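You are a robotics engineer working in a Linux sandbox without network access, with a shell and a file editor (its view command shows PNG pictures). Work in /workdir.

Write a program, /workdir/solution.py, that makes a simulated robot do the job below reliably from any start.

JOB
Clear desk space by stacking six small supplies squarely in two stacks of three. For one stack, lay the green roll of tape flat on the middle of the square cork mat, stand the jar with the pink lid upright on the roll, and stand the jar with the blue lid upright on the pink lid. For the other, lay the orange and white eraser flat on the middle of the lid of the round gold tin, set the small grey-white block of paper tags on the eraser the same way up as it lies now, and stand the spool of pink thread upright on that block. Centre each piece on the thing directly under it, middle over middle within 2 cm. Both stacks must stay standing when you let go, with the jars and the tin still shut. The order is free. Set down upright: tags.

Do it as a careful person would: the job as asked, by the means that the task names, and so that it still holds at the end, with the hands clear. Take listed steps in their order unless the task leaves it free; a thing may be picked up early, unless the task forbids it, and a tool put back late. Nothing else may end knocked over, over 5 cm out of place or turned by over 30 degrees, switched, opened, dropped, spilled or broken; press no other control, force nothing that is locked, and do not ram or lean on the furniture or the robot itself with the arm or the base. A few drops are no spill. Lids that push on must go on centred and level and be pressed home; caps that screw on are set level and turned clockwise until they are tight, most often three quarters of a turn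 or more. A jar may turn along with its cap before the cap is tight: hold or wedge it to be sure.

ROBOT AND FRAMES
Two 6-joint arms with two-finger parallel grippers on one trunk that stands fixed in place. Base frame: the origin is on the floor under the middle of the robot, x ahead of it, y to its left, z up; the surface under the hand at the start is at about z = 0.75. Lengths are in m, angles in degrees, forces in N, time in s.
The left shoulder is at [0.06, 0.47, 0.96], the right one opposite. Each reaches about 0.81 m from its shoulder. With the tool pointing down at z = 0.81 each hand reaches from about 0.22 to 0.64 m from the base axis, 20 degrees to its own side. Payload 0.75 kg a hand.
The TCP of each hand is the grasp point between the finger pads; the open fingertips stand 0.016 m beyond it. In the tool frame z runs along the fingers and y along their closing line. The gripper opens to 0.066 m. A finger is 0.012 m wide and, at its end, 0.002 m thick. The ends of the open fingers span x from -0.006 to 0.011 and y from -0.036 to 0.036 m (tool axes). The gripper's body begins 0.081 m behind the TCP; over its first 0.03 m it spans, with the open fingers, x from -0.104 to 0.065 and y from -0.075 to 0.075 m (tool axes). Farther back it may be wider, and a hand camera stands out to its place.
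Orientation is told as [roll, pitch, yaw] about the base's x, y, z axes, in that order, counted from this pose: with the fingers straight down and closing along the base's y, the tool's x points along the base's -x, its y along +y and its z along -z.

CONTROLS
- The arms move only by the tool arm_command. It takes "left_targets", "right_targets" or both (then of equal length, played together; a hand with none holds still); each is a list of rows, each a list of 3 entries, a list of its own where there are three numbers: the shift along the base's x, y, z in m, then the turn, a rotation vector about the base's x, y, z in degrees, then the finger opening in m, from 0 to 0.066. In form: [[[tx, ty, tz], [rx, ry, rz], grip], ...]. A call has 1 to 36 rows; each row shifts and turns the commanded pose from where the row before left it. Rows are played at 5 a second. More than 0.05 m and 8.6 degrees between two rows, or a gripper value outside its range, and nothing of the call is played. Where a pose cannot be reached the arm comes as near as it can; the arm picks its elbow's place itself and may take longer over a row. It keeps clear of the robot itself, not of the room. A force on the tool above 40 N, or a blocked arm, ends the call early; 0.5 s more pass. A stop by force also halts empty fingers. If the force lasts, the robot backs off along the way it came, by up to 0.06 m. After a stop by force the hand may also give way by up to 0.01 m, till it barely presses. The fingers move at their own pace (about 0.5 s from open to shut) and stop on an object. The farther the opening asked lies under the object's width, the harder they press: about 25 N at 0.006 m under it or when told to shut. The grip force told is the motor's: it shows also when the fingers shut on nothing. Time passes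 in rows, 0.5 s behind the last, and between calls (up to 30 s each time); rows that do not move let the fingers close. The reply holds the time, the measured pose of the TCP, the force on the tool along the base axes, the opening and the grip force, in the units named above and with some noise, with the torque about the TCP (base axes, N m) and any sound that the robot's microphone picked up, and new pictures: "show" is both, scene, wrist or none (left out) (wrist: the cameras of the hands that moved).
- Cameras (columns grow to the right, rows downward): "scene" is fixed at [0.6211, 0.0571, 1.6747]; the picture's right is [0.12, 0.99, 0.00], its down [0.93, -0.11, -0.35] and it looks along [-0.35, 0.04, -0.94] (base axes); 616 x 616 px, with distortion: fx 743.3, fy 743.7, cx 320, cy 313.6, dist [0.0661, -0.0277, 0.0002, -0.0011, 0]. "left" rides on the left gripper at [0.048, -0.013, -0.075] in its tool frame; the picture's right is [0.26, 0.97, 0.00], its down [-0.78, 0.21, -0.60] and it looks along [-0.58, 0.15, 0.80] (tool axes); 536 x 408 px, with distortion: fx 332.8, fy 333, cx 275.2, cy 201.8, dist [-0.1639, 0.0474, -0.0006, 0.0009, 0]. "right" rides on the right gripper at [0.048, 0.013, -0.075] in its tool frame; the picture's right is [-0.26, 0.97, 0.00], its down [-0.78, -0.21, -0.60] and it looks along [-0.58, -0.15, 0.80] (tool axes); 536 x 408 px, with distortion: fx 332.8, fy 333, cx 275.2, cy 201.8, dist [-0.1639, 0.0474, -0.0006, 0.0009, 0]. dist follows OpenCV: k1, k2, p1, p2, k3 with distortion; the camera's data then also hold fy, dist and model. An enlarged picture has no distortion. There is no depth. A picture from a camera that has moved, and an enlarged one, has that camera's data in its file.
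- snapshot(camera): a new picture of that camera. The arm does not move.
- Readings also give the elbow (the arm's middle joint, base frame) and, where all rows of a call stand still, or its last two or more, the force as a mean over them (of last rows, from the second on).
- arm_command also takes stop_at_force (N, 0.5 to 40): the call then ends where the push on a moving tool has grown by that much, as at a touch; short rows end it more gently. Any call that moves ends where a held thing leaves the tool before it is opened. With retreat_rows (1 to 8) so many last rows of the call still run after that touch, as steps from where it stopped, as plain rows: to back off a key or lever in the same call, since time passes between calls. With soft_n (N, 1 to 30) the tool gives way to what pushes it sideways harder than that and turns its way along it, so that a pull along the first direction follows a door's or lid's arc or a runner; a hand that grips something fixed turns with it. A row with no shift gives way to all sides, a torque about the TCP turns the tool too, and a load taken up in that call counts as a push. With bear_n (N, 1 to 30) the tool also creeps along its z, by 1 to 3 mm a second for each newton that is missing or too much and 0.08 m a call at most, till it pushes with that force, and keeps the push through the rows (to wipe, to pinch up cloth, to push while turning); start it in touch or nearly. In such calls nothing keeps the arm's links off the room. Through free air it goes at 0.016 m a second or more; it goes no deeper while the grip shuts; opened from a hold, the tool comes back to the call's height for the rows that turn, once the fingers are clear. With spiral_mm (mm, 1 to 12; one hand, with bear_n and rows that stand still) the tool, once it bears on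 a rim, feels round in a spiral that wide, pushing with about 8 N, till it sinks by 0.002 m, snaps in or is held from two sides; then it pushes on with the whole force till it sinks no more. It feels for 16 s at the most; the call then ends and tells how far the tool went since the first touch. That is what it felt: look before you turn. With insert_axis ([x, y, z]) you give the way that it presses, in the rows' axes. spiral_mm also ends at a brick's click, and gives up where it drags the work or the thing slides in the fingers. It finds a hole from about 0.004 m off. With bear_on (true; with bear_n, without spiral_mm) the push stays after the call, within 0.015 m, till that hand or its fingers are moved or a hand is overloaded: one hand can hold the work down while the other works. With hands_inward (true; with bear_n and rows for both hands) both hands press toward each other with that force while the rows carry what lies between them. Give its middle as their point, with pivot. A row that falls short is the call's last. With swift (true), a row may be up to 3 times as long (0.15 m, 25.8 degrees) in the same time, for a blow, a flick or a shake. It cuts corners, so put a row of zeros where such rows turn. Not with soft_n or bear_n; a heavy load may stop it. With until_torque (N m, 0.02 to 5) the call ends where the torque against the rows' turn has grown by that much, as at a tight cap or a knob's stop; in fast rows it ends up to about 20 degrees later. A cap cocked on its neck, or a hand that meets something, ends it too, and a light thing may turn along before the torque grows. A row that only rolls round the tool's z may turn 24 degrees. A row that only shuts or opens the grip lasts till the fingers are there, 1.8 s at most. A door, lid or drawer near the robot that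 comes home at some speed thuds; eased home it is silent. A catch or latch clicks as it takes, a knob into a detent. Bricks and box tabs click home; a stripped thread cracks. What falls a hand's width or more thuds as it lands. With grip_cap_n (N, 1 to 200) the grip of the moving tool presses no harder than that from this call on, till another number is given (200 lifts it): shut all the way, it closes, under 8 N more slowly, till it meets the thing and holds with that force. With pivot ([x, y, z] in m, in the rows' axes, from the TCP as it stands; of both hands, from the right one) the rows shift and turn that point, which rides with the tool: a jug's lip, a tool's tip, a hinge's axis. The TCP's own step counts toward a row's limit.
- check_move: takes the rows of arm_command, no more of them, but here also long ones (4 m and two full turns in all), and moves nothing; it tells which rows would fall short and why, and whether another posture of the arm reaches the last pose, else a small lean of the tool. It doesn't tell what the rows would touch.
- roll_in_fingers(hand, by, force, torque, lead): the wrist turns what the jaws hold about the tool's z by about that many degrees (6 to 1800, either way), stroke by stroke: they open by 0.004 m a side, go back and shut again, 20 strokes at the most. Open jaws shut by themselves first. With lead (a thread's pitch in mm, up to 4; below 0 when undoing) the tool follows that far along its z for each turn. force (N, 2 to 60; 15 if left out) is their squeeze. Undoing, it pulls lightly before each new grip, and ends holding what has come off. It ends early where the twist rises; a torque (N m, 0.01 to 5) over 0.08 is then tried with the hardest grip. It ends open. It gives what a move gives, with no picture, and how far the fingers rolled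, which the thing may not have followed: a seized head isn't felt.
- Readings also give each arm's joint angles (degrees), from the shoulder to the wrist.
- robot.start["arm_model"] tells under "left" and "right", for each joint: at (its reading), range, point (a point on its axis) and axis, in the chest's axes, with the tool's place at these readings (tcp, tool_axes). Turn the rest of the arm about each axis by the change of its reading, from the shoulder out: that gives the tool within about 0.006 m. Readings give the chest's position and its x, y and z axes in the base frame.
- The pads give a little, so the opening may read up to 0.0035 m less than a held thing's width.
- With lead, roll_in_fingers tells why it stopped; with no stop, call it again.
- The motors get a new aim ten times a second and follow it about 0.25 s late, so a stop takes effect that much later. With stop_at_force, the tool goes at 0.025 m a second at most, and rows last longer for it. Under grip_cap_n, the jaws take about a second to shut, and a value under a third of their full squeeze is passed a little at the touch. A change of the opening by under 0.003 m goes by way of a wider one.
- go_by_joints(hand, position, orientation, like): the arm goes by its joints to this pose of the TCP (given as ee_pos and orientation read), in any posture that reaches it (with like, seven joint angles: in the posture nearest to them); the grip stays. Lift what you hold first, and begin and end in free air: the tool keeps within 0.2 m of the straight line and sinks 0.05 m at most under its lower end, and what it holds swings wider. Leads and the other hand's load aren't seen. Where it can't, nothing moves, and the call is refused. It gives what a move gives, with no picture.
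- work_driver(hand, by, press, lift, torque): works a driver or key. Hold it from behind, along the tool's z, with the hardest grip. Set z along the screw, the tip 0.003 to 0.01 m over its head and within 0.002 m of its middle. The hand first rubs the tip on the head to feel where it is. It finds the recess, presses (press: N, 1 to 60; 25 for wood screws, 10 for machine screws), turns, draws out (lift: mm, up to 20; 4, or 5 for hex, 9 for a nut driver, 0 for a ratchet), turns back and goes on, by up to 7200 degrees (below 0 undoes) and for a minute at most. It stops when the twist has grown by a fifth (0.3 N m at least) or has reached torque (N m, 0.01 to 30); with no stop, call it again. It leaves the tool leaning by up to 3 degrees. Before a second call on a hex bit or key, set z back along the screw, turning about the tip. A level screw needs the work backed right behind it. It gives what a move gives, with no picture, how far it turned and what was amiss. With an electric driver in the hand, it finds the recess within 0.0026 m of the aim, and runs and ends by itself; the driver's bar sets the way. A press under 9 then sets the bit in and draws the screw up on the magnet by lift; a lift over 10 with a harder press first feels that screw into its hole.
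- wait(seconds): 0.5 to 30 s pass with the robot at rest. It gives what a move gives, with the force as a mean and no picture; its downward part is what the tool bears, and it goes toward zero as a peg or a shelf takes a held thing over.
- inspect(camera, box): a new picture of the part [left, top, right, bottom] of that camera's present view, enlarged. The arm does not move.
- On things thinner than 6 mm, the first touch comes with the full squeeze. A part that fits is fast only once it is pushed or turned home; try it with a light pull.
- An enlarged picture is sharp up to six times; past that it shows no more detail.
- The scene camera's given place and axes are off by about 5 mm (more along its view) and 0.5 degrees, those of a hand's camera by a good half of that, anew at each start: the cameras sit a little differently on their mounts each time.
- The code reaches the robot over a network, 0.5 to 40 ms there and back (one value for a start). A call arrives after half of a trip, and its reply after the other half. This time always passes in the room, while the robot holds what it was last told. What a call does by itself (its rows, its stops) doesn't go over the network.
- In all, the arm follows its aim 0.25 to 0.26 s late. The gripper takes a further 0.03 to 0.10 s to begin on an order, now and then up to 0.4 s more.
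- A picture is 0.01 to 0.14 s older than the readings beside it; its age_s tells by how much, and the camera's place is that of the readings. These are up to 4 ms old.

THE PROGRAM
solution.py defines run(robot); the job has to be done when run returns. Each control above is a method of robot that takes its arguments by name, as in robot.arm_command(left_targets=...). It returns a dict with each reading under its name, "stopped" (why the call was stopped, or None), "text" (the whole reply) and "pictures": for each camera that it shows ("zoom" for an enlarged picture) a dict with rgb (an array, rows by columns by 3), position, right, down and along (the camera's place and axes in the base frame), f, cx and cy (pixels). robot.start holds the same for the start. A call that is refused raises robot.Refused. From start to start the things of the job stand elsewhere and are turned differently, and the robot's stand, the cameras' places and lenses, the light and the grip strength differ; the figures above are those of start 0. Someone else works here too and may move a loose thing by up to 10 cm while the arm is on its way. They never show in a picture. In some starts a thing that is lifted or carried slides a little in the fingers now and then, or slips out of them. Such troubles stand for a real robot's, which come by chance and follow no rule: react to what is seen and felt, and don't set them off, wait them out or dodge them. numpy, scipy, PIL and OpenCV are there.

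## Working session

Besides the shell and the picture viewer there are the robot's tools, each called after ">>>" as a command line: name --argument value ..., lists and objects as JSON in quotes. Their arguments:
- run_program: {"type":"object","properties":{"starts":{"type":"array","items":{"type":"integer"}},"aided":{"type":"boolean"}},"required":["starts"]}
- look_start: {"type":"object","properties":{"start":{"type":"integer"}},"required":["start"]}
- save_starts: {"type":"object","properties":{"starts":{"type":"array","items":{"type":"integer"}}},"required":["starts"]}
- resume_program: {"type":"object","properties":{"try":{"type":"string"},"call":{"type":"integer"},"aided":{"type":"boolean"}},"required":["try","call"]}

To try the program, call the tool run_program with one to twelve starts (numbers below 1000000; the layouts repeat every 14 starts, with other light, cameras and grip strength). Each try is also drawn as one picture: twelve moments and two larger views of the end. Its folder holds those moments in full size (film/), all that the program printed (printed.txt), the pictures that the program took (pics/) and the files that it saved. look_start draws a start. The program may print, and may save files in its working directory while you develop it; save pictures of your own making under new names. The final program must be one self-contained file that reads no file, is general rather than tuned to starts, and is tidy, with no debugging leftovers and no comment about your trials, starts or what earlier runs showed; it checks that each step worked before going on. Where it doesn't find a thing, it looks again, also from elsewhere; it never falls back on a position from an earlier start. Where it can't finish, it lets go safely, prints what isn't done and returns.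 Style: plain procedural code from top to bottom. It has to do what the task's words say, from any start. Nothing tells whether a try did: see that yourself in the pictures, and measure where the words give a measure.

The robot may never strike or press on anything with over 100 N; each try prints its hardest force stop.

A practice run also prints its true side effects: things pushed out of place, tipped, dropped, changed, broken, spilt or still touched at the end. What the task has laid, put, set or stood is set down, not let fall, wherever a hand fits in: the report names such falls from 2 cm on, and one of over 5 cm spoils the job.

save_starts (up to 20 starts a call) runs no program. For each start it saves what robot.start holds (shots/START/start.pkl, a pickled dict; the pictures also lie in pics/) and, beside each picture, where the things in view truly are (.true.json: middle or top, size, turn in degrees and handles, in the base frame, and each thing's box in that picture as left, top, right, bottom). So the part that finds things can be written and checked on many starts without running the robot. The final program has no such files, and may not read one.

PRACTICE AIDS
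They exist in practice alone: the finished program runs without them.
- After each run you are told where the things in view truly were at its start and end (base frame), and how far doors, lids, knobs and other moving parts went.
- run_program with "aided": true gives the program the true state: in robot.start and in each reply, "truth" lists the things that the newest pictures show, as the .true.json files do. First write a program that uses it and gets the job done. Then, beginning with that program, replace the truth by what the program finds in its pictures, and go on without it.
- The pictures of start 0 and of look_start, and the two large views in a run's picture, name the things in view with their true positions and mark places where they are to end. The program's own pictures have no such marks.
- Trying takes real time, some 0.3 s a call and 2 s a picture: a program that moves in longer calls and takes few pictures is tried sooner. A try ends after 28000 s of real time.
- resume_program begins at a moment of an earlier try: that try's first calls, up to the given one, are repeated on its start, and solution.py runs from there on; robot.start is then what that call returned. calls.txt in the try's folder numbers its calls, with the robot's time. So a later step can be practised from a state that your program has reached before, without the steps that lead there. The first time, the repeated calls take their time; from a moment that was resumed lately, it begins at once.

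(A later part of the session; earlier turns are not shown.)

```bash
cd /workdir; cat dev/src/30_arm.py dev/src/40_hand_camera.py
```

```text
# ---------------------------------------------------------------- the arms

FULL_OPENING = 0.066
FINGERS_DOWN = np.diag([-1.0, 1.0, -1.0])
JOINTS = [0, 1, 3, 4, 5, 6]
ROW_LIMITS = np.array([0.048, np.radians(8.4)])

# What the motors' readings may be off by: each joint's zero, the sag of shoulder and elbow, a shift, a turn.
ERROR_SPREAD = np.r_[np.radians([1.5, 1.5, 2, 3.5, 3.5, 3.5, 2, 2]), 0.01, 0.01, 0.006, np.radians([0.7, 0.7, 0.7])]


def read_pose(reply, hand):
    return pose_of(reply[hand + "_ee_pos"], about("xyz", reply[hand + "_orientation"]) @ FINGERS_DOWN)


def arm_of(start, hand):
    """All that is known of an arm. Its lag is how far each joint's command lies beyond its reading."""
    model, chest = start["arm_model"][hand], pose_of(start["chest position"], np.array(start["chest axes"]).T)
    angles = np.radians(model["at"])[JOINTS]
    return dict(hand=hand, side=1 if hand == "left" else -1, home=read_pose(start, hand), zero=angles,
                points=to_world(chest, np.array(model["point"])[JOINTS]), limits=np.radians(model["range"])[JOINTS],
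                axes=unit(np.array(model["axis"])[JOINTS] @ chest[:3, :3].T),
                angles=angles, lag=np.radians([0, -1.25, 0, 0, 0, 0]),
                errors=np.zeros(len(ERROR_SPREAD)), doubt=np.diag(ERROR_SPREAD ** 2), last_look=None,
                opening=FULL_OPENING, width=start[hand + "_grip_width"], mount=None, held=None)


def forward(arm, angles):
    """The tool's pose as the motors read it, and how it shifts and turns with each joint."""
    carried, points, axes = np.eye(4), [], []
    for point, axis, rotation in zip(arm["points"], arm["axes"], turn(arm["axes"] * (angles - arm["zero"])[:, None])):
        points.append(to_world(carried, point))
        axes.append(carried[:3, :3] @ axis)
        carried = carried @ pose_of(point - rotation @ point, rotation)
    pose = carried @ arm["home"]
    return pose, np.hstack([np.cross(axes, pose[:3, 3] - points), axes]).T


def error_effects(jacobian):
    """How each error of ERROR_SPREAD shifts and turns the tool."""
    return np.hstack([jacobian, jacobian[:, 1:3] * jacobian[2, 1:3], np.eye(6)])


def tool_pose(arm):
    """Where the tool truly is, as far as that is known."""
    pose, jacobian = forward(arm, arm["angles"])
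    return nudged(pose, error_effects(jacobian) @ arm["errors"], pose[:3, 3])


def angles_for(arm, goal, angles, errors):
    """The joint angles near the given ones at which an arm with these errors has its tool at the goal."""
    for _ in range(30):
        pose, jacobian = forward(arm, angles)
        miss = step_between(nudged(pose, error_effects(jacobian) @ errors, pose[:3, 3]), goal)
        if np.abs(miss).max() < 3e-5:
            break
        change = np.linalg.solve(jacobian.T @ jacobian + 1e-4 * np.eye(6), jacobian.T @ miss)
        angles = np.clip(angles + change / max(1, np.abs(change).max() / 0.4), *arm["limits"].T)
    return angles


def dragging_lag(arm, angles, change):
    """The lag at which each joint overcomes its friction in the direction of the change."""
    lever = abs(forward(arm, angles)[1][2, 1])
    return np.radians(np.where(change > 0, [0.18, -0.35, 0.3, 0.1, 0.3, 0.25],
                               [-0.18, -0.95 - 3.4 * lever, -0.5, -0.1, -0.3, -0.25]))


def path_between(start, goal, pace):
    """Poses a row apart that ease from start to goal, at most the pace in m apart."""
    ends = np.array([np.r_[pose[:3, 3], Rotation.from_matrix(pose[:3, :3] @ FINGERS_DOWN).as_euler("xyz", degrees=True)]
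                     for pose in (start, goal)])
    way = ends[1] - ends[0]
    count = int(1.6 * max(np.linalg.norm(way[:3]) / pace, np.linalg.norm(way[3:]) / 7)) + 1
    shares = (1 - np.cos(np.linspace(0, np.pi, count + 1)[1:])) / 2
    return [pose_of(row[:3], about("xyz", row[3:]) @ FINGERS_DOWN) for row in ends[0] + shares[:, None] * way]


def rows_for(step, opening):
    count = int(np.max(np.linalg.norm(step.reshape(2, 3), axis=1) / ROW_LIMITS)) + 1
    return [[(step[:3] / count).tolist(), np.degrees(step[3:] / count).tolist(), float(opening)]] * count


def play(robot, arm, rows, command, **options):
    """Plays rows that end at the commanded joint angles, and takes in the readings. Returns the last reply."""
    hand = arm["hand"]
    for k in range(0, len(rows), 36):
        reply = robot.arm_command(**{hand + "_targets": rows[k:k + 36]}, **options)
        if cut_short(reply):
            break
    arm["angles"] = angles_for(arm, read_pose(reply, hand), np.radians(reply[hand + "_joint angles"])[JOINTS],
                               np.zeros(len(ERROR_SPREAD)))
    arm["lag"], arm["width"] = command - arm["angles"], reply[hand + "_grip_width"]
    return reply


def cut_short(reply):
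    return bool(reply["stopped"]) or "short" in reply["text"]


def move(robot, arm, goal, pace=0.03):
    """Moves the tool straight to the goal, leading each joint by its friction. Tells whether nothing stopped it."""
    angles, lag, stroke = arm["angles"], arm["lag"], np.zeros(6)
    command, rows, stages = forward(arm, angles + lag)[0], [], []
    for pose in path_between(tool_pose(arm), goal, pace):
        change = angles_for(arm, pose, angles, arm["errors"]) - angles
        angles, stroke = angles + change, np.where(stroke * change > 0, stroke + change, change)
        missing = dragging_lag(arm, angles, change) - lag
        lag = lag + missing * (1 - np.exp(-(change / np.where(missing * change > 0, 0.0018, 0.02)) ** 2))
        stages.append((angles, lag))
        previous, command = command, forward(arm, angles + lag)[0]
        rows += rows_for(step_between(previous, command), arm["opening"])
    if cut_short(play(robot, arm, rows, angles + lag)):
        arm["lag"] = min(stages, key=lambda stage: np.linalg.norm(stage[0] - arm["angles"]))[1]
        return False
    surplus = arm["lag"] - lag
    arm["lag"] = arm["lag"] - 0.4 * surplus * ((stroke - surplus) * np.sign(stroke) > 0.004)
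    return True


def settle(robot, arm, goal, tolerance=0.0014):
    """Moves to the goal and corrects what friction leaves over. Tells whether the tool got there."""
    for _ in range(4):
        miss = step_between(tool_pose(arm), goal)
        if np.linalg.norm(miss * [1, 1, 0.5, 0.03, 0.03, 0.03]) < tolerance:
            break
        if not move(robot, arm, goal, 0.012):
            return False
    return np.linalg.norm(step_between(tool_pose(arm), goal)[:3]) < 0.005


def hold_still(robot, arm, rows=1, **options):
    return play(robot, arm, rows_for(np.zeros(6), arm["opening"]) * rows, arm["angles"] + arm["lag"], **options)


def set_fingers(robot, arm, opening, rows=1):
    arm["opening"] = float(np.clip(opening, 0, FULL_OPENING))
    hold_still(robot, arm, rows)


# ---------------------------------------------------------------- the hand cameras

PINCH = np.array([0.0036, 0.0, 0.0157])  # midway between the fingertips, in the tool frame

# Corners of the finger on the tool's +y side, with y counted from its pad. The first five run along its outline.
FINGER = np.array([(0.0153, 0.0173, -0.019), (0.0087, 0.0012, 0.0157), (0.0087, 0, 0.0157), (-0.0015, 0, 0.0157),
                   (-0.0242, 0.0063, -0.048), (-0.032, 0.0085, -0.07), (-0.032, 0.042, -0.07),
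                   (0.02, 0.032, -0.05), (0.02, 0.0055, -0.045)])
KNUCKLE = np.array([(x, y, z) for y in (0.005, 0.03) for x, z in ((0.03, -0.049), (0.031, -0.06), (0.015, -0.075))])

LANDMARK_SLACK = np.diag([0.002, 0.002, 0.0006, 0.012, 0.012, 0.04])
SEEN = 0.4  # the least likeness at which a thing counts as seen where it is expected


def finger_points(points, opening, side):
    return (points + [0, opening / 2, 0]) * [1, side, 1]


def mask_out(view, points):
    """Takes the pixels between the points out of those that count."""
    covered = np.zeros(view["free"].shape, np.uint8)
    pixels = np.clip(project(view, points), -9000, 9000).round().astype(np.int32)
    cv2.fillConvexPoly(covered, cv2.convexHull(pixels), 1)
    view["free"] = view["free"] & (cv2.dilate(covered, np.ones((9, 9), np.uint8)) == 0)


def camera_mount(replies, hand):
    """The hand camera's pose in the tool frame, from where the empty fingers show in these replies' pictures."""
    views = [view_of(reply["pictures"][hand]) for reply in replies]
    view = dict(views[-1], image=np.max([each["image"] for each in views], axis=0))
    view["pose"] = inverse(read_pose(replies[-1], hand)) @ view["pose"]
    points, tangents = [], []
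    for side in (-1, 1):
        corners = finger_points(FINGER, replies[-1][hand + "_grip_width"], side)
        for i, count in ((0, 14), (2, 7), (3, 20)):
            points += list(np.linspace(corners[i], corners[i + 1], count + 2)[1:-1])
            tangents += [side * unit(corners[i + 1] - corners[i])] * count
    points, tangents = np.array(points), np.array(tangents)

    shifts = np.concatenate([level_shifts(0.008, 0.0006) + UP * z for z in np.arange(-0.015, 0.016, 0.0012)])
    shifts = shifts @ view["pose"][:3, :3].T
    pixels, normals = project(view, points - shifts[:, None]), edge_normals(view, points, tangents)
    red = view["image"][..., 0]
    dark = np.percentile(pixel_values(red, project(view, points) - 12 * normals), 60)
    red = np.clip(red, dark + 10, dark + 50)
    contrast = (pixel_values(red, pixels + 3 * normals) - pixel_values(red, pixels - 3 * normals)).mean(1)
    view["pose"] = shifted(view["pose"], shifts[contrast.argmax()])
    for reach in (5, 4, 3, 3):
        _, slopes, misses, weights = edge_equations(view, points, tangents, reach, dark_inside=True)
        matrix = slopes.T @ (slopes * weights[:, None]) + np.eye(3) / 0.002 ** 2
        view["pose"] = shifted(view["pose"], -np.linalg.solve(matrix, slopes.T @ (weights * misses)))
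    return view["pose"]


def in_sight(view, things):
    """The names of the things of which enough shows in the picture to go by."""
    near = [name for name, pose in things.items() if 0.04 < to_local(view["pose"], middle_of(name, pose))[2] < 0.5]
    return [name for name in near if likeness(view, name, things[name], things)[1] > 0.25]


def rough_errors(view, things, slack, pivot):
    """How much of each of the camera's errors the most things agree on, each sought by itself in the picture."""
    sightings = []
    for name in in_sight(view, things):
        middle = middle_of(name, things[name])
        across = np.linalg.svd([middle - view["pose"][:3, 3]])[2][1:]
        effect = -np.c_[across, np.cross(middle - pivot, across)] @ slack
        radius = 3 * np.linalg.norm(effect, 2) + 0.006
        step = max(radius / 20, 0.001)
        score, pose = best_shift(view, name, things[name], level_shifts(radius, step)[:, :2] @ across, step, things)
        noise = 0.002 + step / 2
        sightings.append((score, effect / noise, across @ (pose - things[name])[:3, 3] / noise))
    best = (0.0, np.zeros(slack.shape[1]))
    for count in range(len(sightings)):
        for chosen in itertools.combinations(sightings, count + 1):
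            scores, effects, shifts = zip(*chosen)
            effects, shifts = np.vstack(effects), np.hstack(shifts)
            amounts = np.linalg.solve(effects.T @ effects + np.eye(slack.shape[1]), effects.T @ shifts)
            strain = amounts @ amounts + np.sum((effects @ amounts - shifts) ** 2)
            best = max(best, (20 * ramp(np.array(scores), 0.05, 0.4).sum() - strain, amounts), key=first)
    return best[1]


def register(view, arm, things):
    """Corrects the arm's errors and the places of the things in sight by the picture."""
    tool, effects = tool_pose(arm), error_effects(forward(arm, arm["angles"])[1])
    travel = 0 if arm["last_look"] is None else np.linalg.norm(arm["angles"] - arm["last_look"])
    arm["doubt"][-6:, -6:] += np.diag(np.repeat([0.0005 + 0.002 * travel, 0.002 + 0.006 * travel], 3) ** 2)
    root = np.linalg.cholesky(arm["doubt"])
    slack, pivot = effects @ root, tool[:3, 3]
    rough = rough_errors(view, things, slack, pivot)
    camera = view["pose"] = nudged(view["pose"], slack @ rough, pivot)
    names = in_sight(view, things)
    while names:
        reach = np.clip(np.linalg.norm(slack[:3], 2), 0.004, 0.008)
        fitted, fine, covariance = fit(view, things, dict.fromkeys(names, LANDMARK_SLACK), slack, pivot, reach)
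        seen = [name for name in names if likeness(view, name, fitted[name], fitted)[0] > SEEN]
        if seen == names:
            arm.update(errors=arm["errors"] + root @ (rough + fine), doubt=root @ covariance @ root.T,
                       last_look=arm["angles"])
            arm["errors"][-6:] += step_between(tool_pose(arm), view["pose"] @ inverse(arm["mount"]))
            for name in names:
                middle = middle_of(name, things[name])
                step = np.r_[middle_of(name, fitted[name]) - middle, step_between(things[name], fitted[name])[3:]]
                things[name] = nudged(things[name], step * [1, 1, 0, 0, 0, 1], middle)
            return
        names, view["pose"] = seen, camera


def hand_view(robot, arm):
    """A new picture of the hand's camera, in which the fingers don't count."""
    view, tool = view_of(hold_still(robot, arm, show="wrist")["pictures"][arm["hand"]]), tool_pose(arm)
    view["pose"] = tool @ arm["mount"]
    for corners, side in itertools.product((FINGER, KNUCKLE), (-1, 1)):
        mask_out(view, to_world(tool, finger_points(corners, arm["width"], side)))
    return view


def marks_on(view, name, pose):
    """The clear edges that the picture shows on a thing: their points in its frame, and their directions."""
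    layer = edge_map(view, 1.5) * view["free"]
    pixels = 2 * np.argwhere(np.abs(layer[::2, ::2]) > 0.25)[:, ::-1]
    rays = unit(np.c_[pixels, np.ones(len(pixels))] @ np.linalg.inv(view["lens"]).T)
    trail = to_world(view["pose"], rays[:, None] * np.arange(0.04, 0.17, 0.0015)[:, None])
    gaps = np.maximum(distance_to(name, pose, trail), 0)
    hit = gaps.min(1) < 0.0015
    return to_local(pose, trail[hit, gaps.argmin(1)[hit]]), pixel_values(layer, pixels[hit])


def follow_held(view, arm):
    """Finds how far the held thing has slid and tipped between the fingers, by the marks it showed when taken."""
    points, directions = arm["marks"]
    camera, slide = dict(view, pose=arm["mount"]), np.zeros(6)
    for count, step, blur in ((8, 0.002, 3.4), (4, 0.0006, 1.5)):
        layer, choices = edge_map(view, blur) * view["free"], []
        shifts = slide[:3] + level_shifts(count * step, step)[:, [0, 2, 1]]
        for tip in slide[4] + 30 * step * np.arange(-count, count + 1):
            tipped = to_world(nudged(arm["as_taken"], np.array([0, 0, 0, 0, tip, 0]), PINCH), points)
            scores = (pixel_values(layer, project(camera, tipped + shifts[:, None])) @ directions.conj()).real
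            scores = (scores + 10) * (1 - 5 * np.linalg.norm(shifts, axis=1) - 0.2 * abs(tip))
            choices.append((scores.max(), np.r_[shifts[scores.argmax()], 0, tip, 0]))
        slide = max(choices, key=first)[1]
    arm["in_hand"] = nudged(arm["as_taken"], slide, PINCH)


def look(robot, arm, things):
    """Takes a hand picture and brings what is known of the arm and the things in line with it."""
    view = hand_view(robot, arm)
    if arm["held"]:
        follow_held(view, arm)
        mask_out(view, to_world(tool_pose(arm) @ arm["in_hand"], MODELS[arm["held"]]["hull"]))
    register(view, arm, things)
    return view


def spot(view, things, name, radius=0.012):
    """Tells whether the picture shows the thing about where it is expected, and corrects its place."""
    others = without(things, name)
    nearby = best_shift(view, name, things[name], level_shifts(radius, 0.001), 0.001, others)[1]
    here, there = (rated(view, name, pose, others, 0.002) for pose in (things[name], nearby))
    sureness, pose = there if there[0] > here[0] + 0.1 else here
    if sureness > SEEN:
        things[name] = pose
    return sureness > SEEN
```

```bash
cd /workdir; cat dev/src/50_plan.py dev/src/60_survey.py dev/src/70_steps.py
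```

```text
# ---------------------------------------------------------------- planning

REACH = 0.585  # the farthest that the wrist is sent from the shoulder
WRIST = np.array([0, 0, -0.2])
LEANS = (0, 10, 20, 30, 40)

# Where the fingertips meet in the thing's frame, and how wide the thing is there. The roll is taken by its wall.
GRIPS = {"tape": ((0, 0.024, 0.006), 0.014), "pink jar": ((0, 0, 0.045), 0.056), "blue jar": ((0, 0, 0.036), 0.048),
         "eraser": ((0, 0, 0.004), 0.022), "tags": ((0, 0, 0.009), 0.022), "spool": ((0, 0, 0.022), 0.024)}

FINGER_SURFACE = np.concatenate([np.linspace(FINGER[a], FINGER[b], count)
                                 for a, b, count in ((1, 0, 8), (0, 7, 6), (2, 8, 8), (3, 5, 10), (3, 6, 16))])
BODY_SURFACE = np.array(
    [(x, y, -0.075) for x in np.linspace(-0.035, 0.035, 4) for y in np.linspace(-0.078, 0.078, 9)]
    + [(x, y, z) for x in np.linspace(-0.112, 0.068, 10) for y in (-0.03, 0, 0.03) for z in (-0.075, -0.135)]
    + [(x, y, z) for x in (-0.04, 0.04) for y in (-0.04, 0.04) for z in (-0.17, -0.21)])


def hand_surface(opening):
    return np.concatenate([finger_points(FINGER_SURFACE, opening, side) for side in (-1, 1)] + [BODY_SURFACE])


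def gaps_to(things, points):
    """For each thing, the least distance of each set of points from it."""
    return np.array([distance_to(name, pose, points).min(-1) for name, pose in things.items()] + [points[..., 0, 2]])


def awkwardness(arm, tools, surface, things):
    """A cost for each tool pose: of stretching, of twisting the wrist and of coming near things. 100 is too much."""
    points = np.einsum("nij,pj->npi", tools[:, :3, :3], surface) + tools[:, None, :3, 3]
    stretch = tools[:, :3, :3] @ WRIST + tools[:, :3, 3] - arm["points"][1]
    length, outward = np.linalg.norm(stretch, axis=1), unit(stretch * [1, 1, 0])
    twist = np.arccos(np.clip((tools[:, :3, 1] * np.cross(UP, outward)).sum(1), -1, 1))
    slope = np.arcsin(stretch[:, 2] / length) - np.arccos(np.minimum(length / (REACH + 0.02), 1))
    forearm = outward * np.cos(slope)[:, None] + UP * np.sin(slope)[:, None]
    bend = (np.cross(forearm, tools[:, :3, 2]) * np.cross(UP, outward)).sum(1)
    gaps = gaps_to(things, points)
    beyond = points[..., 0].max(1) - max([pose[0, 3] for pose in things.values()] + [tools[:, 0, 3].max()])
    return (3 * ramp(length, REACH - 0.07, REACH) ** 2 + 100 * (length > REACH) + 100 * ramp(length, 0.2, 0.12)
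            + 1.5 * twist ** 2 + 100 * (twist > 2.0) + 3 * ramp(bend, 0.4, 0.17) + 100 * (bend < 0.17) + 6 * ramp(beyond, 0.06, 0.12)
            + (2 * ramp(gaps, 0.02, 0) + 20 * ramp(gaps, 0.005, -0.003)).sum(0)
            + 100 * ramp(points[:, -len(BODY_SURFACE):, 2].min(1), DESK_Z + 0.008, DESK_Z))


def spins(name):
    """The turns about its upright axis that leave the thing's shape as it is."""
    return [pose_of(0, about("z", angle)) for angle in range(0, 360, 15 if PARTS[name][0]["radius"] else 180)]


def grips(name):
    """The ways to hold the thing: (cost, the tool's pose in the thing's frame, the opening to come and go with)."""
    point, width = GRIPS[name]
    sides = (-1, 1) if point[1] else (1,)
    slides = (0,) if PARTS[name][0]["radius"] else (0, -0.01, 0.01)
    for lean, side, slide, spare in itertools.product(LEANS, sides, slides, (0.02, 0.01)):
        place = np.multiply(point, [1, side, 1]) + [slide, 0, 0] + np.sin(np.radians(lean)) * np.array([0.003, 0, 0.003])
        cost = (lean / (12 if point[1] else 25)) ** 2 + 150 * abs(slide) + 3 * (spare < 0.02)
        yield cost, pose_of(place, about("y", -lean) @ FINGERS_DOWN) @ pose_of(-PINCH), min(width + spare, FULL_OPENING)


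def plan_for(arm, things, name, goals):
    """The easiest way for this arm to bring the thing to one of the goal poses: (cost, plan).

    In the plan, take is the tool's pose in the thing's present frame, and leave the tool's pose at the goal.
    """
    others, plans = without(things, name), []
    for cost, grip, opening in grips(name):
        takes, leaves = np.array(spins(name)) @ grip, np.array(goals) @ grip
        taking, leaving = (awkwardness(arm, tools, hand_surface(opening), others)
                           for tools in (things[name] @ takes, leaves))
        plans.append((cost + taking.min() + leaving.min(),
                      dict(arm=arm, opening=opening, take=takes[taking.argmin()], leave=leaves[leaving.argmin()],
                           goal=goals[leaving.argmin()])))
    return min(plans, key=first)


def top_of(name, pose):
    return middle_of(name, pose) + UP * HEIGHT[name] / 2


def any_turn(place, step):
    return [pose_of(place, about("z", angle)) for angle in range(0, 360, step)]


def goals_on(things, name, support):
    """The poses in which the thing sits rightly on its support. The tags lie along the eraser."""
    place = top_of(support, things[support])
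    if name == "tags":
        return [pose_of(place, about("z", heading(things[support]) + angle)) for angle in (0, 180)]
    return any_turn(place, 15)


def heading(pose):
    return np.degrees(np.arctan2(pose[1, 0], pose[0, 0]))


def goals_between_arms(things, name):
    """Poses at the roomiest spots of the desk, among the things, that both arms reach."""
    front = min(pose[0, 3] for pose in things.values())
    spots = level_shifts(0.1, 0.01) + [front + 0.1, 0, DESK_Z]
    room = gaps_to(without(things, name), spots[:, None]).min(0)
    costs = 8 * ramp(room, 0.06, 0.02) + 100 * (room < 0.022) + 30 * np.hypot(spots[:, 0], np.abs(spots[:, 1]) + 0.47)
    return [pose for place in spots[np.argsort(costs)[:3]] for pose in any_turn(place, 20)]


def way_is_clear(arm, things, poses, margin):
    surface = hand_surface(arm["width"])
    if arm["held"]:
        surface = np.r_[surface, to_world(arm["in_hand"], MODELS[arm["held"]]["hull"])]
    return gaps_to(things, np.concatenate([to_world(pose, surface) for pose in poses])).min() > margin


def at_height(pose, height):
    return shifted(pose, UP * (height - pose[2, 3]))


def travel(robot, arm, things, goal, floor=DESK_Z):
    """Moves the tool to the goal, across no lower than the floor and high enough to clear every thing."""
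    start = tool_pose(arm)
    for height in np.arange(floor, DESK_Z + 0.3, 0.01):
        ends = [at_height(pose, max(height, pose[2, 3])) for pose in (start, goal)]
        if way_is_clear(arm, things, path_between(*ends, 0.02), 0.012):
            break
    stops = [ends[0]] * int(height > start[2, 3] + 0.002) + [ends[1]] * int(height > goal[2, 3] + 0.002) + [goal]
    return all(move(robot, arm, stop) for stop in stops)


def viewpoint(view, arm, things, support, above):
    """A tool pose near the one above the support from which the hand camera sees it past the held thing."""
    tools = np.array([shifted(above, shift + UP * rise) for shift in level_shifts(0.075, 0.025) for rise in (0, 0.025)])
    costs = awkwardness(arm, tools, hand_surface(arm["width"]), things)
    choices = [(-np.inf, above)]
    for tool, cost in zip(tools, costs):
        if cost < 100 and way_is_clear(arm, things, [tool], 0.014):
            camera = dict(view, pose=tool @ arm["mount"])
            shape = outline(camera, support, things[support], things)
            share = pixel_values(view["free"], project(camera, shape["edges"])).sum() / shape["whole"]
            away = np.linalg.norm((tool - above)[:3, 3] * [1, 1, 2])
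            choices.append((min(share, 0.8) - 3 * away - 0.05 * cost, tool))
    return max(choices, key=first)[1]


# ---------------------------------------------------------------- finding the things

SAFE_HEIGHT = DESK_Z + 0.13  # of an empty tool, over anything that stands on the desk by itself
SURE = 0.62  # the least likeness at which a thing counts as found in a new place
CERTAIN = 0.75  # the likeness from which on no other place is tried

# Where a hand looks over the desk from: x, y toward its own side, and its turn toward the other side.
LOOKOUTS = ((0.3, 0.24, 35), (0.38, 0.17, 85), (0.28, 0.36, 70), (0.27, 0.1, 85), (0.27, 0.36, 0), (0.42, 0.38, 75))


def lookout(arm, x, y, angle, height=0.23):
    return pose_of((x, arm["side"] * y, DESK_Z + height), about("z", -arm["side"] * angle) @ FINGERS_DOWN)


def park(robot, arm, things):
    """Takes the hand to the side, out of the way of the scene camera and the other arm."""
    goal = lookout(arm, 0.28, 0.53, 0, 0.3)
    for _ in range(3):
        if np.linalg.norm((tool_pose(arm) - goal)[:3, 3]) > 0.05:
            travel(robot, arm, things, goal, DESK_Z + 0.2)


def get_bearings(robot, arm, things):
    """Learns the arm's errors afresh from two wide views of the things."""
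    arm.update(errors=np.zeros(len(ERROR_SPREAD)), doubt=np.diag(ERROR_SPREAD ** 2), last_look=None)
    for place in LOOKOUTS[:2]:
        travel(robot, arm, things, lookout(arm, *place), SAFE_HEIGHT)
        look(robot, arm, things)


def close_up(robot, scene, name, pose, things):
    """Checks a place in an enlarged scene picture: (how surely the thing is there, its pose)."""
    middle = middle_of(name, pose)
    half = (0.14 if name == "mat" else 0.085) * pixels_per_metre(scene, middle)
    centre = np.clip(project(scene, middle), half, np.array(scene["free"].shape[::-1]) - 10 - half)
    box = [int(edge) for edge in np.r_[centre - half, centre + half]]
    view = view_of(robot.inspect(camera="scene", box=box)["pictures"]["zoom"])
    pose = best_shift(view, name, pose, level_shifts(0.012, 0.001), 0.001, things)[1]
    return rated(view, name, pose, things, 0.003)


def resting_poses(name, things):
    return [pose_of(UP * DESK_Z)]


def find_in_scene(robot, scene, name, expected, things):
    """The thing's pose as the scene camera shows it, tried first where it is expected; None if it doesn't show."""
    best = (SURE, None)
    if expected is not None:
        sureness, pose = close_up(robot, scene, name, expected, things)
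        best = max(best, (sureness + SURE - SEEN, pose), key=first)
        if sureness > CERTAIN:
            return pose
    for resting in resting_poses(name, things):
        for _, pose in search(scene, name, resting, things)[:3]:
            sureness, pose = close_up(robot, scene, name, pose, things)
            best = max(best, (sureness, pose), key=first)
            if sureness > CERTAIN:
                return pose
    return best[1]


def survey(robot, arms, expected):
    """Finds the things with the scene camera, and with the hand cameras those that it doesn't show."""
    for arm in arms:
        park(robot, arm, expected)
    scene, things = view_of(robot.snapshot(camera="scene")["pictures"]["scene"]), {}
    for stack in STACKS:
        for name, above in zip(stack[::-1], (None,) + stack[::-1]):
            if above in things and rests_on({**expected, above: things[above]}, above, name):
                pose = shifted(expected[name], (things[above] - expected[above])[:3, 3])
            else:
                pose = find_in_scene(robot, scene, name, expected.get(name), things)
            if pose is not None:
                things[name] = pose
    for arm in arms[::-1]:
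        for place in LOOKOUTS:
            missing = [name for name in PARTS if name not in things]
            if missing:
                travel(robot, arm, {**expected, **things}, lookout(arm, *place), SAFE_HEIGHT)
                view = look(robot, arm, things)
                for name in missing:
                    found = [each for resting in resting_poses(name, things) for each in search(view, name, resting, things)]
                    sureness, pose = max(found + [(0, None)], key=first)
                    if sureness > SURE:
                        things[name] = pose
        park(robot, arm, things)
    return things


# ---------------------------------------------------------------- the job

HOVER = 0.02  # how high a held thing hangs over what it leaves or comes to
MOST_OFF_CENTRE = {"tape": 0.012, "pink jar": 0.01, "blue jar": 0.012, "eraser": 0.012, "tags": 0.007, "spool": 0.007}


def rests_on(things, name, support):
    """Whether the thing stands level and centred on the support."""
    if name not in things or support not in things:
        return False
    miss = top_of(name, things[name]) - UP * HEIGHT[name] - top_of(support, things[support])
    return np.hypot(*miss[:2]) < MOST_OFF_CENTRE[name] and abs(miss[2]) < 0.003 and things[name][2, 2] > 0.98


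def is_holding(arm):
    return abs(arm["width"] + 0.0015 - GRIPS[arm["held"]][1]) < 0.006


def pick(robot, arm, things, name, plan):
    """Takes the thing, looking at it on the way down, and lifts it a little. Tells whether it is in the hand."""
    take, arm["opening"] = plan["take"], FULL_OPENING
    just_over = HEIGHT[name] - GRIPS[name][0][2] + 0.012
    backed_off = shifted(things[name] @ take @ pose_of(-0.06 * UP), UP * just_over)
    if not travel(robot, arm, things, backed_off, SAFE_HEIGHT):
        return False
    for rise, tolerance in ((just_over, 0.002), (0, 0.0014), (0, 0.002)):
        if not spot(look(robot, arm, things), things, name):
            return False
        goal, arm["opening"] = shifted(things[name] @ take, UP * rise), plan["opening"]
        if not rise and not settle(robot, arm, at_height(goal, tool_pose(arm)[2, 3]), 0.002):
            return False
        if not settle(robot, arm, goal, tolerance):
            return False
    set_fingers(robot, arm, 0, rows=3)
    view, tool = hand_view(robot, arm), tool_pose(arm)
    spot(view, things, name, 0.004)
    pose = things.pop(name)
    arm.update(held=name, as_taken=inverse(tool) @ pose, in_hand=inverse(tool) @ pose, marks=marks_on(view, name, pose))
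    return is_holding(arm) and move(robot, arm, shifted(tool, UP * HOVER), 0.012) and is_holding(arm)


def tool_for(arm, leave, goal):
    """The tool pose near leave that puts the held thing, as it sits in the fingers, upright at the goal's place."""
    held = leave @ arm["in_hand"]
    levelling = Rotation.align_vectors([UP], [held[:3, 2]])[0].as_matrix()
    rotation = levelling @ held[:3, :3]
    if not PARTS[arm["held"]][0]["radius"]:
        rotation = about("z", (heading(goal) - heading(rotation) + 90) % 180 - 90) @ rotation
    return pose_of(goal[:3, 3], rotation) @ inverse(arm["in_hand"])


def lower_to_touch(robot, arm, goal, leeway=0.006):
    """Lowers the tool in small steps till it sinks no more. Tells whether that was near the goal's height."""
    stalls = 0
    for _ in range(60):
        height = tool_pose(arm)[2, 3]
        if height < goal[2, 3] - leeway or not move(robot, arm, at_height(goal, height - 0.002)):
            return False
        stalls = stalls + 1 if height - tool_pose(arm)[2, 3] < 0.0007 else 0
        if stalls >= (2 if height < goal[2, 3] + 0.003 else 4):
            return height < goal[2, 3] + leeway
    return False


def let_go(robot, arm, things, opening):
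    """Opens the fingers gently and lifts them clear of what they held."""
    name, tool = arm["held"], tool_pose(arm)
    things[name] = tool @ arm["in_hand"]
    set_fingers(robot, arm, arm["width"] + 0.005)
    set_fingers(robot, arm, opening)
    arm["held"] = None
    move(robot, arm, shifted(tool, UP * (HEIGHT[name] - GRIPS[name][0][2] + 0.02)), 0.012)


def place(robot, arm, things, support, plan):
    """Carries the held thing to its goal, on the support or on the desk, and sets it down there."""
    name, goal = arm["held"], plan["goal"]
    view = look(robot, arm, things)
    on_support = inverse(things[support]) @ goal if support else None
    above = shifted(tool_for(arm, plan["leave"], goal), UP * HOVER)
    if support:
        if not travel(robot, arm, things, viewpoint(view, arm, things, support, above)):
            return False
        if not spot(look(robot, arm, things), things, support):
            return False
        goal = things[support] @ on_support
    if not travel(robot, arm, things, shifted(tool_for(arm, plan["leave"], goal), UP * HOVER)):
        return False
    for _ in range(2):
        look(robot, arm, things)
        if not is_holding(arm):
            return False
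        goal = things[support] @ on_support if support else goal
        tool = tool_for(arm, plan["leave"], goal)
        if not settle(robot, arm, shifted(tool, UP * 0.007)):
            return False
    if not lower_to_touch(robot, arm, tool):
        return False
    let_go(robot, arm, things, plan["opening"])
    things[name] = at_height(pose_of(things[name][:3, 3], (tool @ arm["in_hand"])[:3, :3]), goal[2, 3])
    travel(robot, arm, things, tool_pose(arm) @ pose_of(-0.02 * UP))
    return spot(look(robot, arm, things), things, name)


def transfer(robot, arms, things, name, support):
    """Brings the thing onto the support, or first to where the other hand reaches it. Tells whether that worked."""
    cost, plan = min((plan_for(arm, things, name, goals_on(things, name, support)) for arm in arms), key=first)
    if cost >= 100:
        support = None
        cost, plan = min((plan_for(arm, things, name, goals_between_arms(things, name)) for arm in arms), key=first)
    if cost >= 100:
        return False
    arm = plan["arm"]
    for other in arms:
        if other is not arm:
            park(robot, other, things)
    if arm["last_look"] is None:
        get_bearings(robot, arm, things)
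    worked = pick(robot, arm, things, name, plan) and place(robot, arm, things, support, plan)
    if arm["held"]:
        if is_holding(arm):
            lower_to_touch(robot, arm, at_height(tool_pose(arm), DESK_Z + 0.02))
        let_go(robot, arm, things, plan["opening"])
    return worked


def next_piece(things, stack):
    """The lowest piece of the stack that isn't in place, with its support; None if the stack is done."""
    return next(((name, support) for support, name in zip(stack, stack[1:]) if not rests_on(things, name, support)), None)


def run(robot):
    arms = [arm_of(robot.start, hand) for hand in ("left", "right")]
    for arm in arms:
        park(robot, arm, {})
        arm["mount"] = camera_mount([robot.start, hold_still(robot, arm, show="wrist")], arm["hand"])
    things = survey(robot, arms, {})
    tries = dict.fromkeys(PARTS, 0)
    while True:
        steps = [step for step in (next_piece(things, stack) for stack in STACKS) if step and tries[step[0]] < 3]
        if not steps:
            break
        name, support = steps[0]
        tries[name] += 1
        worked = name in things and support in things and transfer(robot, arms, things, name, support)
        if not worked or not any(next_piece(things, stack) for stack in STACKS):
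            things = survey(robot, arms, things)
    for arm in arms:
        park(robot, arm, things)
    for stack in STACKS:
        step = next_piece(things, stack)
        print(f"Not done: the {step[0]} is not on the {step[1]}." if step else f"The stack on the {stack[0]} stands.")
```

```bash
cd /workdir/dev; cat trace.py tr.sh see.py lib.py ed.py build.sh; ls ../runs
```

```text
# ======== dev tracing ========
import pickle as _pk, copy as _cp, time as _tm, traceback as _tb, os as _os
np.set_printoptions(suppress=True, precision=1, linewidth=200)
_F = open('trace.txt', 'w'); _REC = []; _N = [0]; _T = [0.0]; _LAST = {}
def _log(*a):
    print('%3d %5.1f' % (_N[0], _T[0]), *a, file=_F); _F.flush()
def _ps(p):
    return '%s%s' % (p[:3, 3] * 1000, Rotation.from_matrix(p[:3, :3]).as_euler('xyz', degrees=True))
def _pt(p):
    return _ps(p @ pose_of(0, FINGERS_DOWN))
def _st(s):
    return '%s%s' % (s[:3] * 1000, np.degrees(s[3:]))
class _Robot:
    def __init__(s, r): s._r = r; s.start = r.start; s.Refused = r.Refused
    def __getattr__(s, k):
        f = getattr(s._r, k)
        def g(**kw):
            _N[0] += 1
            r = f(**kw); _T[0] = r.get('time_s', _T[0]); _LAST['r'] = r
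            _REC.append(('call', _N[0], k, kw, {a: b for a, b in r.items() if a != 'pictures'}))
            if r.get('stopped') or 'short' in r['text'] or 'sound' in r['text'] or 'hear' in r['text']:
                _log('!! REPLY', r.get('stopped'), '|', ' / '.join(l for l in r['text'].split('\n') if not l.startswith(('left_', 'right_', 'chest', 'time_s')))[:400])
            return r
        return g
def _wrap(name):
    def deco(h):
        f = globals()[name]
        globals()[name] = lambda *a, **k: h(f, *a, **k)
    return deco
@_wrap('move')
def _(f, robot, arm, goal, *a, **k):
    before = {x: _cp.deepcopy(arm[x]) for x in ('angles', 'lag', 'errors', 'held')}
    ok = f(robot, arm, goal, *a, **k)
    _REC.append(('move', _N[0], arm['hand'], before, goal, a, {x: _cp.deepcopy(arm[x]) for x in ('angles', 'lag')}, ok))
    _log('    mv', arm['hand'][0], _pt(goal), 'miss', _st(step_between(goal, tool_pose(arm))), 'F', _LAST['r'][arm['hand'] + '_contact_force'], '' if ok else 'STOPPED')
    return ok
@_wrap('set_fingers')
def _(f, robot, arm, *a, **k):
    f(robot, arm, *a, **k); _log('   fingers %.1f -> %.1f' % (arm['opening'] * 1000, arm['width'] * 1000), _LAST['r'][arm['hand'] + '_grip_force'], _pt(tool_pose(arm)))
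@_wrap('look')
def _(f, robot, arm, things, *a, **k):
    a0, t0 = _cp.deepcopy(arm), dict(things); c = _tm.process_time()
    view = f(robot, arm, things, *a, **k); seen = None
    a0.update(angles=arm['angles'], width=arm['width'])
    _REC.append(('look', _N[0], a0, t0, _cp.deepcopy(arm), dict(things), seen))
    _log('  LOOK', arm['hand'][0], 'corr', _st(step_between(tool_pose(a0), tool_pose(arm))),
         ' '.join('%s:%.2f%s' % (n[:4], likeness(view, n, things[n], things)[0], (things[n] - t0[n])[:2, 3] * 1000) for n in in_sight(view, things) if n in t0),
         ('HELD %s' % _st(step_between(arm['as_taken'], arm['in_hand']))) if arm['held'] else '', '%.1fs' % (_tm.process_time() - c))
    return view
@_wrap('spot')
def _(f, view, things, name, *a):
    p = things[name]; r = f(view, things, name, *a)
    _REC.append(('spot', _N[0], name, view['pose'], dict(things), r))
    _log('  spot', name, r, '%.2f %.2f' % likeness(view, name, things[name], things), _st(step_between(p, things[name]))); return r
@_wrap('close_up')
def _(f, robot, scene, name, pose, things):
    r = f(robot, scene, name, pose, things); _REC.append(('close', _N[0], name, pose, dict(things), r))
    _log('  close_up', name, '%.2f' % r[0], _ps(r[1])); return r
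@_wrap('survey')
def _(f, *a):
    _log('SURVEY'); r = f(*a); _REC.append(('survey', _N[0], dict(r))); _log('SURVEY missing', [n for n in PARTS if n not in r]); return r
@_wrap('plan_for')
def _(f, arm, things, name, goals):
    r = f(arm, things, name, goals); _log(' plan', arm['hand'], name, '%.1f' % r[0], _pt(things[name] @ r[1]['take']), _pt(r[1]['leave'])); return r
for _n in ('pick', 'place', 'lower_to_touch'):
    def _h(f, *a, _n=_n, **k):
        r = f(*a, **k); _log(' ' + _n, 'ok' if r else 'FAILED'); return r
    _wrap(_n)(_h)
@_wrap('transfer')
def _(f, robot, arms, things, name, support):
    _log('TRANSFER', name); r = f(robot, arms, things, name, support)
    _log('TRANSFER', name, 'ok' if r else 'FAILED', (things[name] - things[support])[:3, 3] * 1000 if name in things and support in things else '')
    if not r: print('failed', name, 'at call', _N[0])
    return r
@_wrap('run')
def _(f, robot):
    try: f(_Robot(robot))
    except Exception: _log(_tb.format_exc()); print(_tb.format_exc()[-900:])
    _pk.dump(_REC, open('rec.pkl', 'wb')); print('calls', _N[0], 'cpu %.0f' % _tm.process_time())
#!/bin/bash
# tr.sh run from to [grep -v pattern]
awk -v a=$2 -v b=$3 '$1>=a && $1<=b' /workdir/runs/$1/trace.txt | grep -v "${4:-ZZZZ}" | tr -s ' ' | sed 's/\[ /[/g; s/ \]/]/g; s/\. / /g; s/\.\]/]/g; s/-0\([] ]\)/0\1/g' | cut -c1-230
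# see.py run cols scale calls...   (prefix r: raw, no overlay)
from lib import *
R,PF=load_run(sys.argv[1]); cols=int(sys.argv[2]); sc=float(sys.argv[3]); ims=[]
for a in sys.argv[4:]:
    n=int(a.lstrip('r')); f=PF[n]; v=view_of(loadpic(f)); T={}
    for r in R:
        if r[1]==n and r[0]=='look':
            arm=r[4]; T=dict(r[5]); v['pose']=tool_pose(arm)@arm['mount']
            if arm['held']: T[arm['held']]=tool_pose(arm)@arm['in_hand']
        if r[1]==n and r[0]=='spot': T.update(r[4]); v['pose']=r[3]
        if r[1]==n and r[0]=='close': T={**r[4],r[2]:r[5][1]}
    im=draw(v,{} if a[0]=='r' else T,sc,a)
    if 'zoom' not in f and 'scene' not in f: k=int(25*sc); im=im[k:-k,k:-k]
    ims.append(im)
h=max(i.shape[0] for i in ims); w=max(i.shape[1] for i in ims)
cv2.imwrite('a.png',mont([cv2.copyMakeBorder(i,0,h-i.shape[0],0,w-i.shape[1],0) for i in ims],cols))
import glob,pickle,json,sys,time
sys.path.insert(0,'/workdir/dev')
for _f in sorted(glob.glob('/workdir/dev/src/*.py')): exec(compile(open(_f).read(),_f,'exec'))
from mont import mont
np.set_printoptions(suppress=True,precision=2,linewidth=200)
TN={'mat':'cork drying mat','tape':'insulating tape','pink jar':'pearl bead jar','blue jar':'bugle bead jar','tin':'gold candle tin','eraser':'eraser','tags':'price tag pad','spool':'thread spool'}
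def truth_of(lst):
    T={t['name']:t for t in lst if 'centre' in t and 'size' in t}
    if 'candle tin lid' in T and 'gold candle tin' not in T: T['gold candle tin']=dict(T['candle tin lid'],foot_top_z=[0.75,0])
    return {n:pose_of(T[k]['centre'][:2]+[T[k]['foot_top_z'][0]],about('z',T[k]['yaw'])) for n,k in TN.items() if k in T}
def truth_start(s):
    l=[]
    for k in (s%14,s%14+14):
        for c in ('scene','left','right'): l+=json.load(open(f'/workdir/shots/{k}/pics/000_{c}.true.json'))['things']
    return truth_of(l)
def draw(view,things,sc=1,text=''):
    im=view['image'][:,:,::-1].copy(); im[~view['free']]=im[~view['free']]*0.7+[40,0,0]
    im=cv2.resize(im.clip(0,255).astype(np.uint8),None,fx=sc,fy=sc,interpolation=cv2.INTER_CUBIC)
    for n,p in things.items():
        for u in (project(view,outline(view,n,p,things)['edges'])+.5)*sc-.5:
            if abs(u).max()<5000: cv2.circle(im,tuple(np.round(u*16).astype(int)),12,(255,255,0),-1,cv2.LINE_AA,4)
    cv2.putText(im,text,(5,18),0,0.55,(0,255,255),1)
    return im
def loadpic(f):
    p=json.load(open(f[:-4]+'.json')); p['rgb']=cv2.imread(f)[:,:,::-1]; return p
def load_run(name):
    run=sorted(glob.glob('/workdir/runs/'+name))[-1]; R=pickle.load(open(run+'/rec.pkl','rb'))
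    fs=sorted([f for f in glob.glob(run+'/pics/*.png') if '/000_' not in f],key=lambda f:int(f.split('/')[-1].split('_')[0]))
    ns=[r[1] for r in R if r[0]=='call' and (r[2] in ('snapshot','inspect') or r[3].get('show'))]
    if len(fs)!=len(ns): print('pic count mismatch',len(fs),len(ns))
    return R,dict(zip(ns,fs))
def edit(path,*pairs):
    p='/workdir/dev/'+path; s=open(p).read()
    for a,b in zip(pairs[::2],pairs[1::2]):
        if isinstance(a,tuple):
            i=s.index(a[0]); j=s.index(a[1],i) if a[1] else len(s); s=s[:i]+b+s[j:]
        else:
            assert s.count(a)==1,(path,s.count(a),a); s=s.replace(a,b)
    open(p,'w').write(s)
#!/bin/bash
cd /workdir/dev
if [ "$1" = final ]; then cat src/*.py > ../solution.py; else cat src/*.py trace.py > ../solution.py; fi
wc -l ../solution.py
002_start9
003_start0
003_start4
003_start6
005_start9
006_start0
006_start1
006_start2
006_start3
007_start10
007_start11
007_start12
007_start13
007_start14
007_start4
007_start5
007_start6
007_start7
007_start8
```

```bash
cd /workdir/dev; ./tr.sh 007_start12 0 40 | cut -c1-260
```

```text
 1 5.0 mv l [280 530 1050][0 0 0] miss [-0.9 -1.7 0][0.1 -0.2 -0.1] F [-8.3, -3.3, -8.3] 
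 3 11.1 mv r [280 -530 1050][0 0 0] miss [0.4 1.9 -1][-0.2 0 0] F [-0.7, 1.5, 5.4] 
 4 11.8 SURVEY
 6 11.8 close_up blue jar 0.89 [358.3 -20.4 750][0 0 0]
 7 11.8 close_up pink jar 0.88 [458.7 -20.2 750][0 0 0]
 8 11.8 close_up tape 0.98 [244.5 151.2 750][0 0 0]
 9 11.8 close_up mat 0.88 [438.1 130.7 750][0 0 0.2]
 10 11.8 close_up spool 0.96 [263.1 11.5 750][0 0 0]
 11 11.8 close_up tags 1.00 [299.8 -205.7 750][0 0 90.1]
 12 11.8 close_up eraser 0.71 [346.7 -101.9 750][0 0 -89.8]
 13 11.8 close_up tin 0.90 [429.4 -171 750][0 0 -1.2]
 13 11.8 SURVEY missing []
 13 11.8 TRANSFER tape
 13 11.8 plan left tape 1.5 [225.5 136.1 771.7][0 0 -60] [419.1 115.5 777.2][0 0 -60]
 13 11.8 plan right tape 17.2 [222.7 139.7 772.3][0 -40 105] [414.6 138 777.8][0 -40 60]
 14 30.7 mv l [300 240 980][0 0 -35] miss [-0.7 -0.4 0.9][-0.3 -0.3 0.3] F [-7.4, 8.2, -1.7] 
 15 31.4 LOOK l corr [-0.5 2.6 1.8][1.7 -2.3 -1.3] pink:0.86[0 -0.1] tape:0.94[0.1 -0.3] mat:0.93[0.3 -0.1] spoo:0.68[-0.1 0.5] 0.6s
 16 35.0 mv l [380 170 980][0 0 -85] miss [0.6 1.8 -0.9][0.3 0.2 0.1] F [-12.7, 10.2, -4.6] 
 17 35.8 LOOK l corr [1.9 0.3 -2.1][-0.6 0 -0.2] blue:0.94[0 -0.5] pink:0.86[-0.6 -0.3] tape:0.90[0.4 -0.9] mat:1.00[-0.6 -0.6] tags:0.67[0.7 1.1] eras:0.69[0.3 1.9] tin:0.71[-0.3 -0.2] 0.8s
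 18 39.4 mv l [225.9 134.9 880][0 0 -60] miss [1.6 0.7 0.3][0 -0.2 -0.1] F [1.6, -2.1, 6.0] 
 19 40.3 mv l [225.9 134.9 856.7][0 0 -60] miss [0.2 -0.1 1.8][0.2 -0.1 0.2] F [1.5, -1.3, 6.5] 
 20 41.1 LOOK l corr [0.2 0.8 -1.7][0.2 0.1 0.2] blue:0.95[-0.1 -0.3] pink:0.87[0.5 0.4] tape:0.99[0.3 0] mat:0.67[-0.6 -0.6] spoo:0.68[0.2 -0.1] tags:0.79[-0.3 0.3] eras:0.48[-0.5 0.5] tin:0.58[0.4 -0.3] 1.0s
 20 41.1 spot tape True 0.98 1.00 [0.1 0 0][0 0 0]
 21 43.8 !! REPLY None | left hand out of reach, approached as far as the arm can: row 5 (row 5: the arm would meet the robot's body; short by 0.006 m and 0.0 degrees) / left joints allow a turn about the tool's z of: [170.0, -170
 21 43.8 mv l [226.3 134.8 796.7][0 0 -60] miss [-0.8 -0.5 23.3][0.2 0 0.3] F [1.7, -1.1, 6.6] STOPPED
 21 43.8 pick FAILED
 21 43.8 TRANSFER tape FAILED [-191.9 20.6 0]
 21 43.8 SURVEY
 22 45.7 mv l [225.5 134.3 950][0.1 0.1 -59.7] miss [-0.7 -0.2 0.6][0 0.1 -0.3] F [1.7, -1.5, -8.0] 
 23 50.7 mv l [280 530 1050][0 0 0] miss [0 -2.3 -0.2][0 -0.1 -0.5] F [-8.2, -3.9, -8.1] 
 25 50.7 close_up blue jar 0.96 [358.3 -20.4 750][0 0 0]
 26 50.7 close_up pink jar 0.88 [458.7 -20.2 750][0 0 0]
 27 50.7 close_up tape 0.98 [244.5 151.2 750][0 0 0]
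 28 50.7 close_up mat 0.88 [438 130.7 750][0 0 0.2]
 29 50.7 close_up spool 0.96 [263.1 11.5 750][0 0 0]
 30 50.7 close_up tags 1.00 [299.8 -205.6 750][0 0 90.1]
 31 50.7 close_up eraser 0.69 [346.7 -102 750][0 0 -89.7]
 32 50.7 close_up eraser 0.72 [346.7 -101.9 750][0 0 -89.8]
 33 50.7 close_up tin 0.90 [429.4 -171 750][0 0 -2.6]
 33 50.7 SURVEY missing []
 33 50.7 TRANSFER tape
 33 50.7 plan left tape 1.5 [225.5 136.1 771.7][0 0 -60] [419.1 115.6 777.2][0 0 -60]
 33 50.7 plan right tape 17.2 [222.7 139.8 772.3][0 -40 105] [414.5 138 777.8][0 -40 60]
 34 64.0 mv l [225.5 136.1 880][0 0 -60] miss [0.9 0 0.4][-0.3 -0.1 -0.2] F [-4.7, 11.4, 0.8] 
 35 65.0 mv l [225.5 136.1 856.7][0 0 -60] miss [-0.5 1.2 1.1][0 0 0.1] F [1.8, -1.7, 5.7] 
 36 65.7 LOOK l corr [-0.1 0.8 0][-0.1 0 0] blue:0.96[-0.2 -0.5] pink:0.75[0 0.2] tape:0.98[0.4 -0.6] mat:0.65[-0.6 -0.9] spoo:0.68[0 0.7] tags:0.85[0.2 0.7] eras:0.44[0.2 -0.1] tin:0.50[0 -0.5] 0.9s
 36 65.7 spot tape True 0.98 1.00 [0.1 0 0][0 0 0]
 37 68.5 !! REPLY None | left hand out of reach, approached as far as the arm can: row 6 (row 6: the arm would meet the robot's body; short by 0.008 m and 0.0 degrees) / left joints allow a turn about the tool's z of: [180.0, -170
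 37 68.5 mv l [226 135.4 796.7][0 0 -60] miss [-0.8 1.3 23][-0.2 0.1 0] F [2.0, -1.8, 5.5] STOPPED
 37 68.5 pick FAILED
 37 68.5 TRANSFER tape FAILED [-192.4 20.7 0]
 37 68.5 SURVEY
 38 70.4 mv l [225.2 136.7 950][-0.2 -0.1 -60] miss [-1 -0.1 -1][0.5 0.1 0] F [0.1, -1.2, -7.9] 
 39 75.6 mv l [280 530 1050][0 0 0] miss [-0.3 -0.8 0][0.2 -0.2 0] F [-7.0, -3.6, -7.9] 
```

```bash
cd /workdir/runs; grep -h -A1 "REPLY" 007_*/trace.txt | tr -s ' ' | cut -c1-330 | grep -v '^--' | sed 's/hand out of reach, approached as far as the arm can//; s/joints allow a turn.*//' | head -60; grep -c REPLY 007_*/trace.txt
```

```text
 21 43.8 !! REPLY None | left : row 5 (row 5: the arm would meet the robot's body; short by 0.006 m and 0.0 degrees) / left 
 21 43.8 mv l [226.3 134.8 796.7][ 0. 0. -60.] miss [-0.8 -0.5 23.3][ 0.2 -0. 0.3] F [1.7, -1.1, 6.6] STOPPED
 37 68.5 !! REPLY None | left : row 6 (row 6: the arm would meet the robot's body; short by 0.008 m and 0.0 degrees) / left 
 37 68.5 mv l [226. 135.4 796.7][ 0. 0. -60.] miss [-0.8 1.3 23. ][-0.2 0.1 -0. ] F [2.0, -1.8, 5.5] STOPPED
 53 93.8 !! REPLY None | left : row 6 (row 6: the arm would meet the robot's body; short by 0.01 m and 0.0 degrees) / left 
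 53 93.8 mv l [226.1 135.4 796.7][ 0. 0. -60.] miss [-0.6 -0.4 20.8][0.1 0. 0. ] F [2.5, -1.6, 5.6] STOPPED
168 281.3 !! REPLY None | right 
168 281.3 mv r [ 492.1 -163. 818.8][ 0.1 6.2 60.1] miss [3.3 2.3 6.8][ 0.6 -1. -0.1] F [-14.1, -10.6, 6.8] 
175 286.7 !! REPLY None | right 
175 286.7 mv r [ 492.1 -163. 815.9][ 0.1 6.2 60.1] miss [1.3 1.1 2.3][ 0.2 -0.3 0.2] F [8.3, 4.6, 15.7] 
176 287.5 !! REPLY None | right 
176 287.5 mv r [ 493.4 -161.9 816.2][-0.2 5.8 60.2] miss [-0.8 -0.2 1.6][-0. 0.1 0.3] F [10.9, 6.9, 21.5] 
180 290.6 !! REPLY None | right 
180 290.6 fingers 25.9 -> 26.0 0.0 [ 491.4 -161.7 815. ][-0.1 5.5 60.4]
111 214.8 !! REPLY None | right : row 7 (row 7: the arm would meet the robot's body; short by 0.007 m and 0.0 degrees) / right 
111 214.8 mv r [234.9 92.1 791. ][ 0. -20. 89.6] miss [-0.5 -4.3 9.3][ 0.1 -0.1 -0.1] F [-5.3, -17.5, 3.7] STOPPED
123 237.7 !! REPLY None | right : row 8 (row 8: the arm would meet the robot's body; short by 0.004 m and 0.0 degrees) / right 
123 237.7 mv r [234.9 91.8 791. ][ -0. -20. 89.4] miss [ 0.5 -2.6 7.6][ 0.4 0.1 -0. ] F [-5.3, -16.5, 4.3] STOPPED
135 260.4 !! REPLY None | right : row 7 (row 7: the arm would meet the robot's body; short by 0.007 m and 0.0 degrees) / right 
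135 260.4 mv r [235. 92. 791.][ 0. -20. 89.6] miss [-0.7 -4.4 8.4][-0. -0.1 -0.2] F [-5.6, -17.7, 3.0] STOPPED
007_start10/trace.txt:0
007_start11/trace.txt:0
007_start12/trace.txt:3
007_start13/trace.txt:0
007_start14/trace.txt:0
007_start4/trace.txt:4
007_start5/trace.txt:0
007_start6/trace.txt:0
007_start7/trace.txt:3
007_start8/trace.txt:0
```

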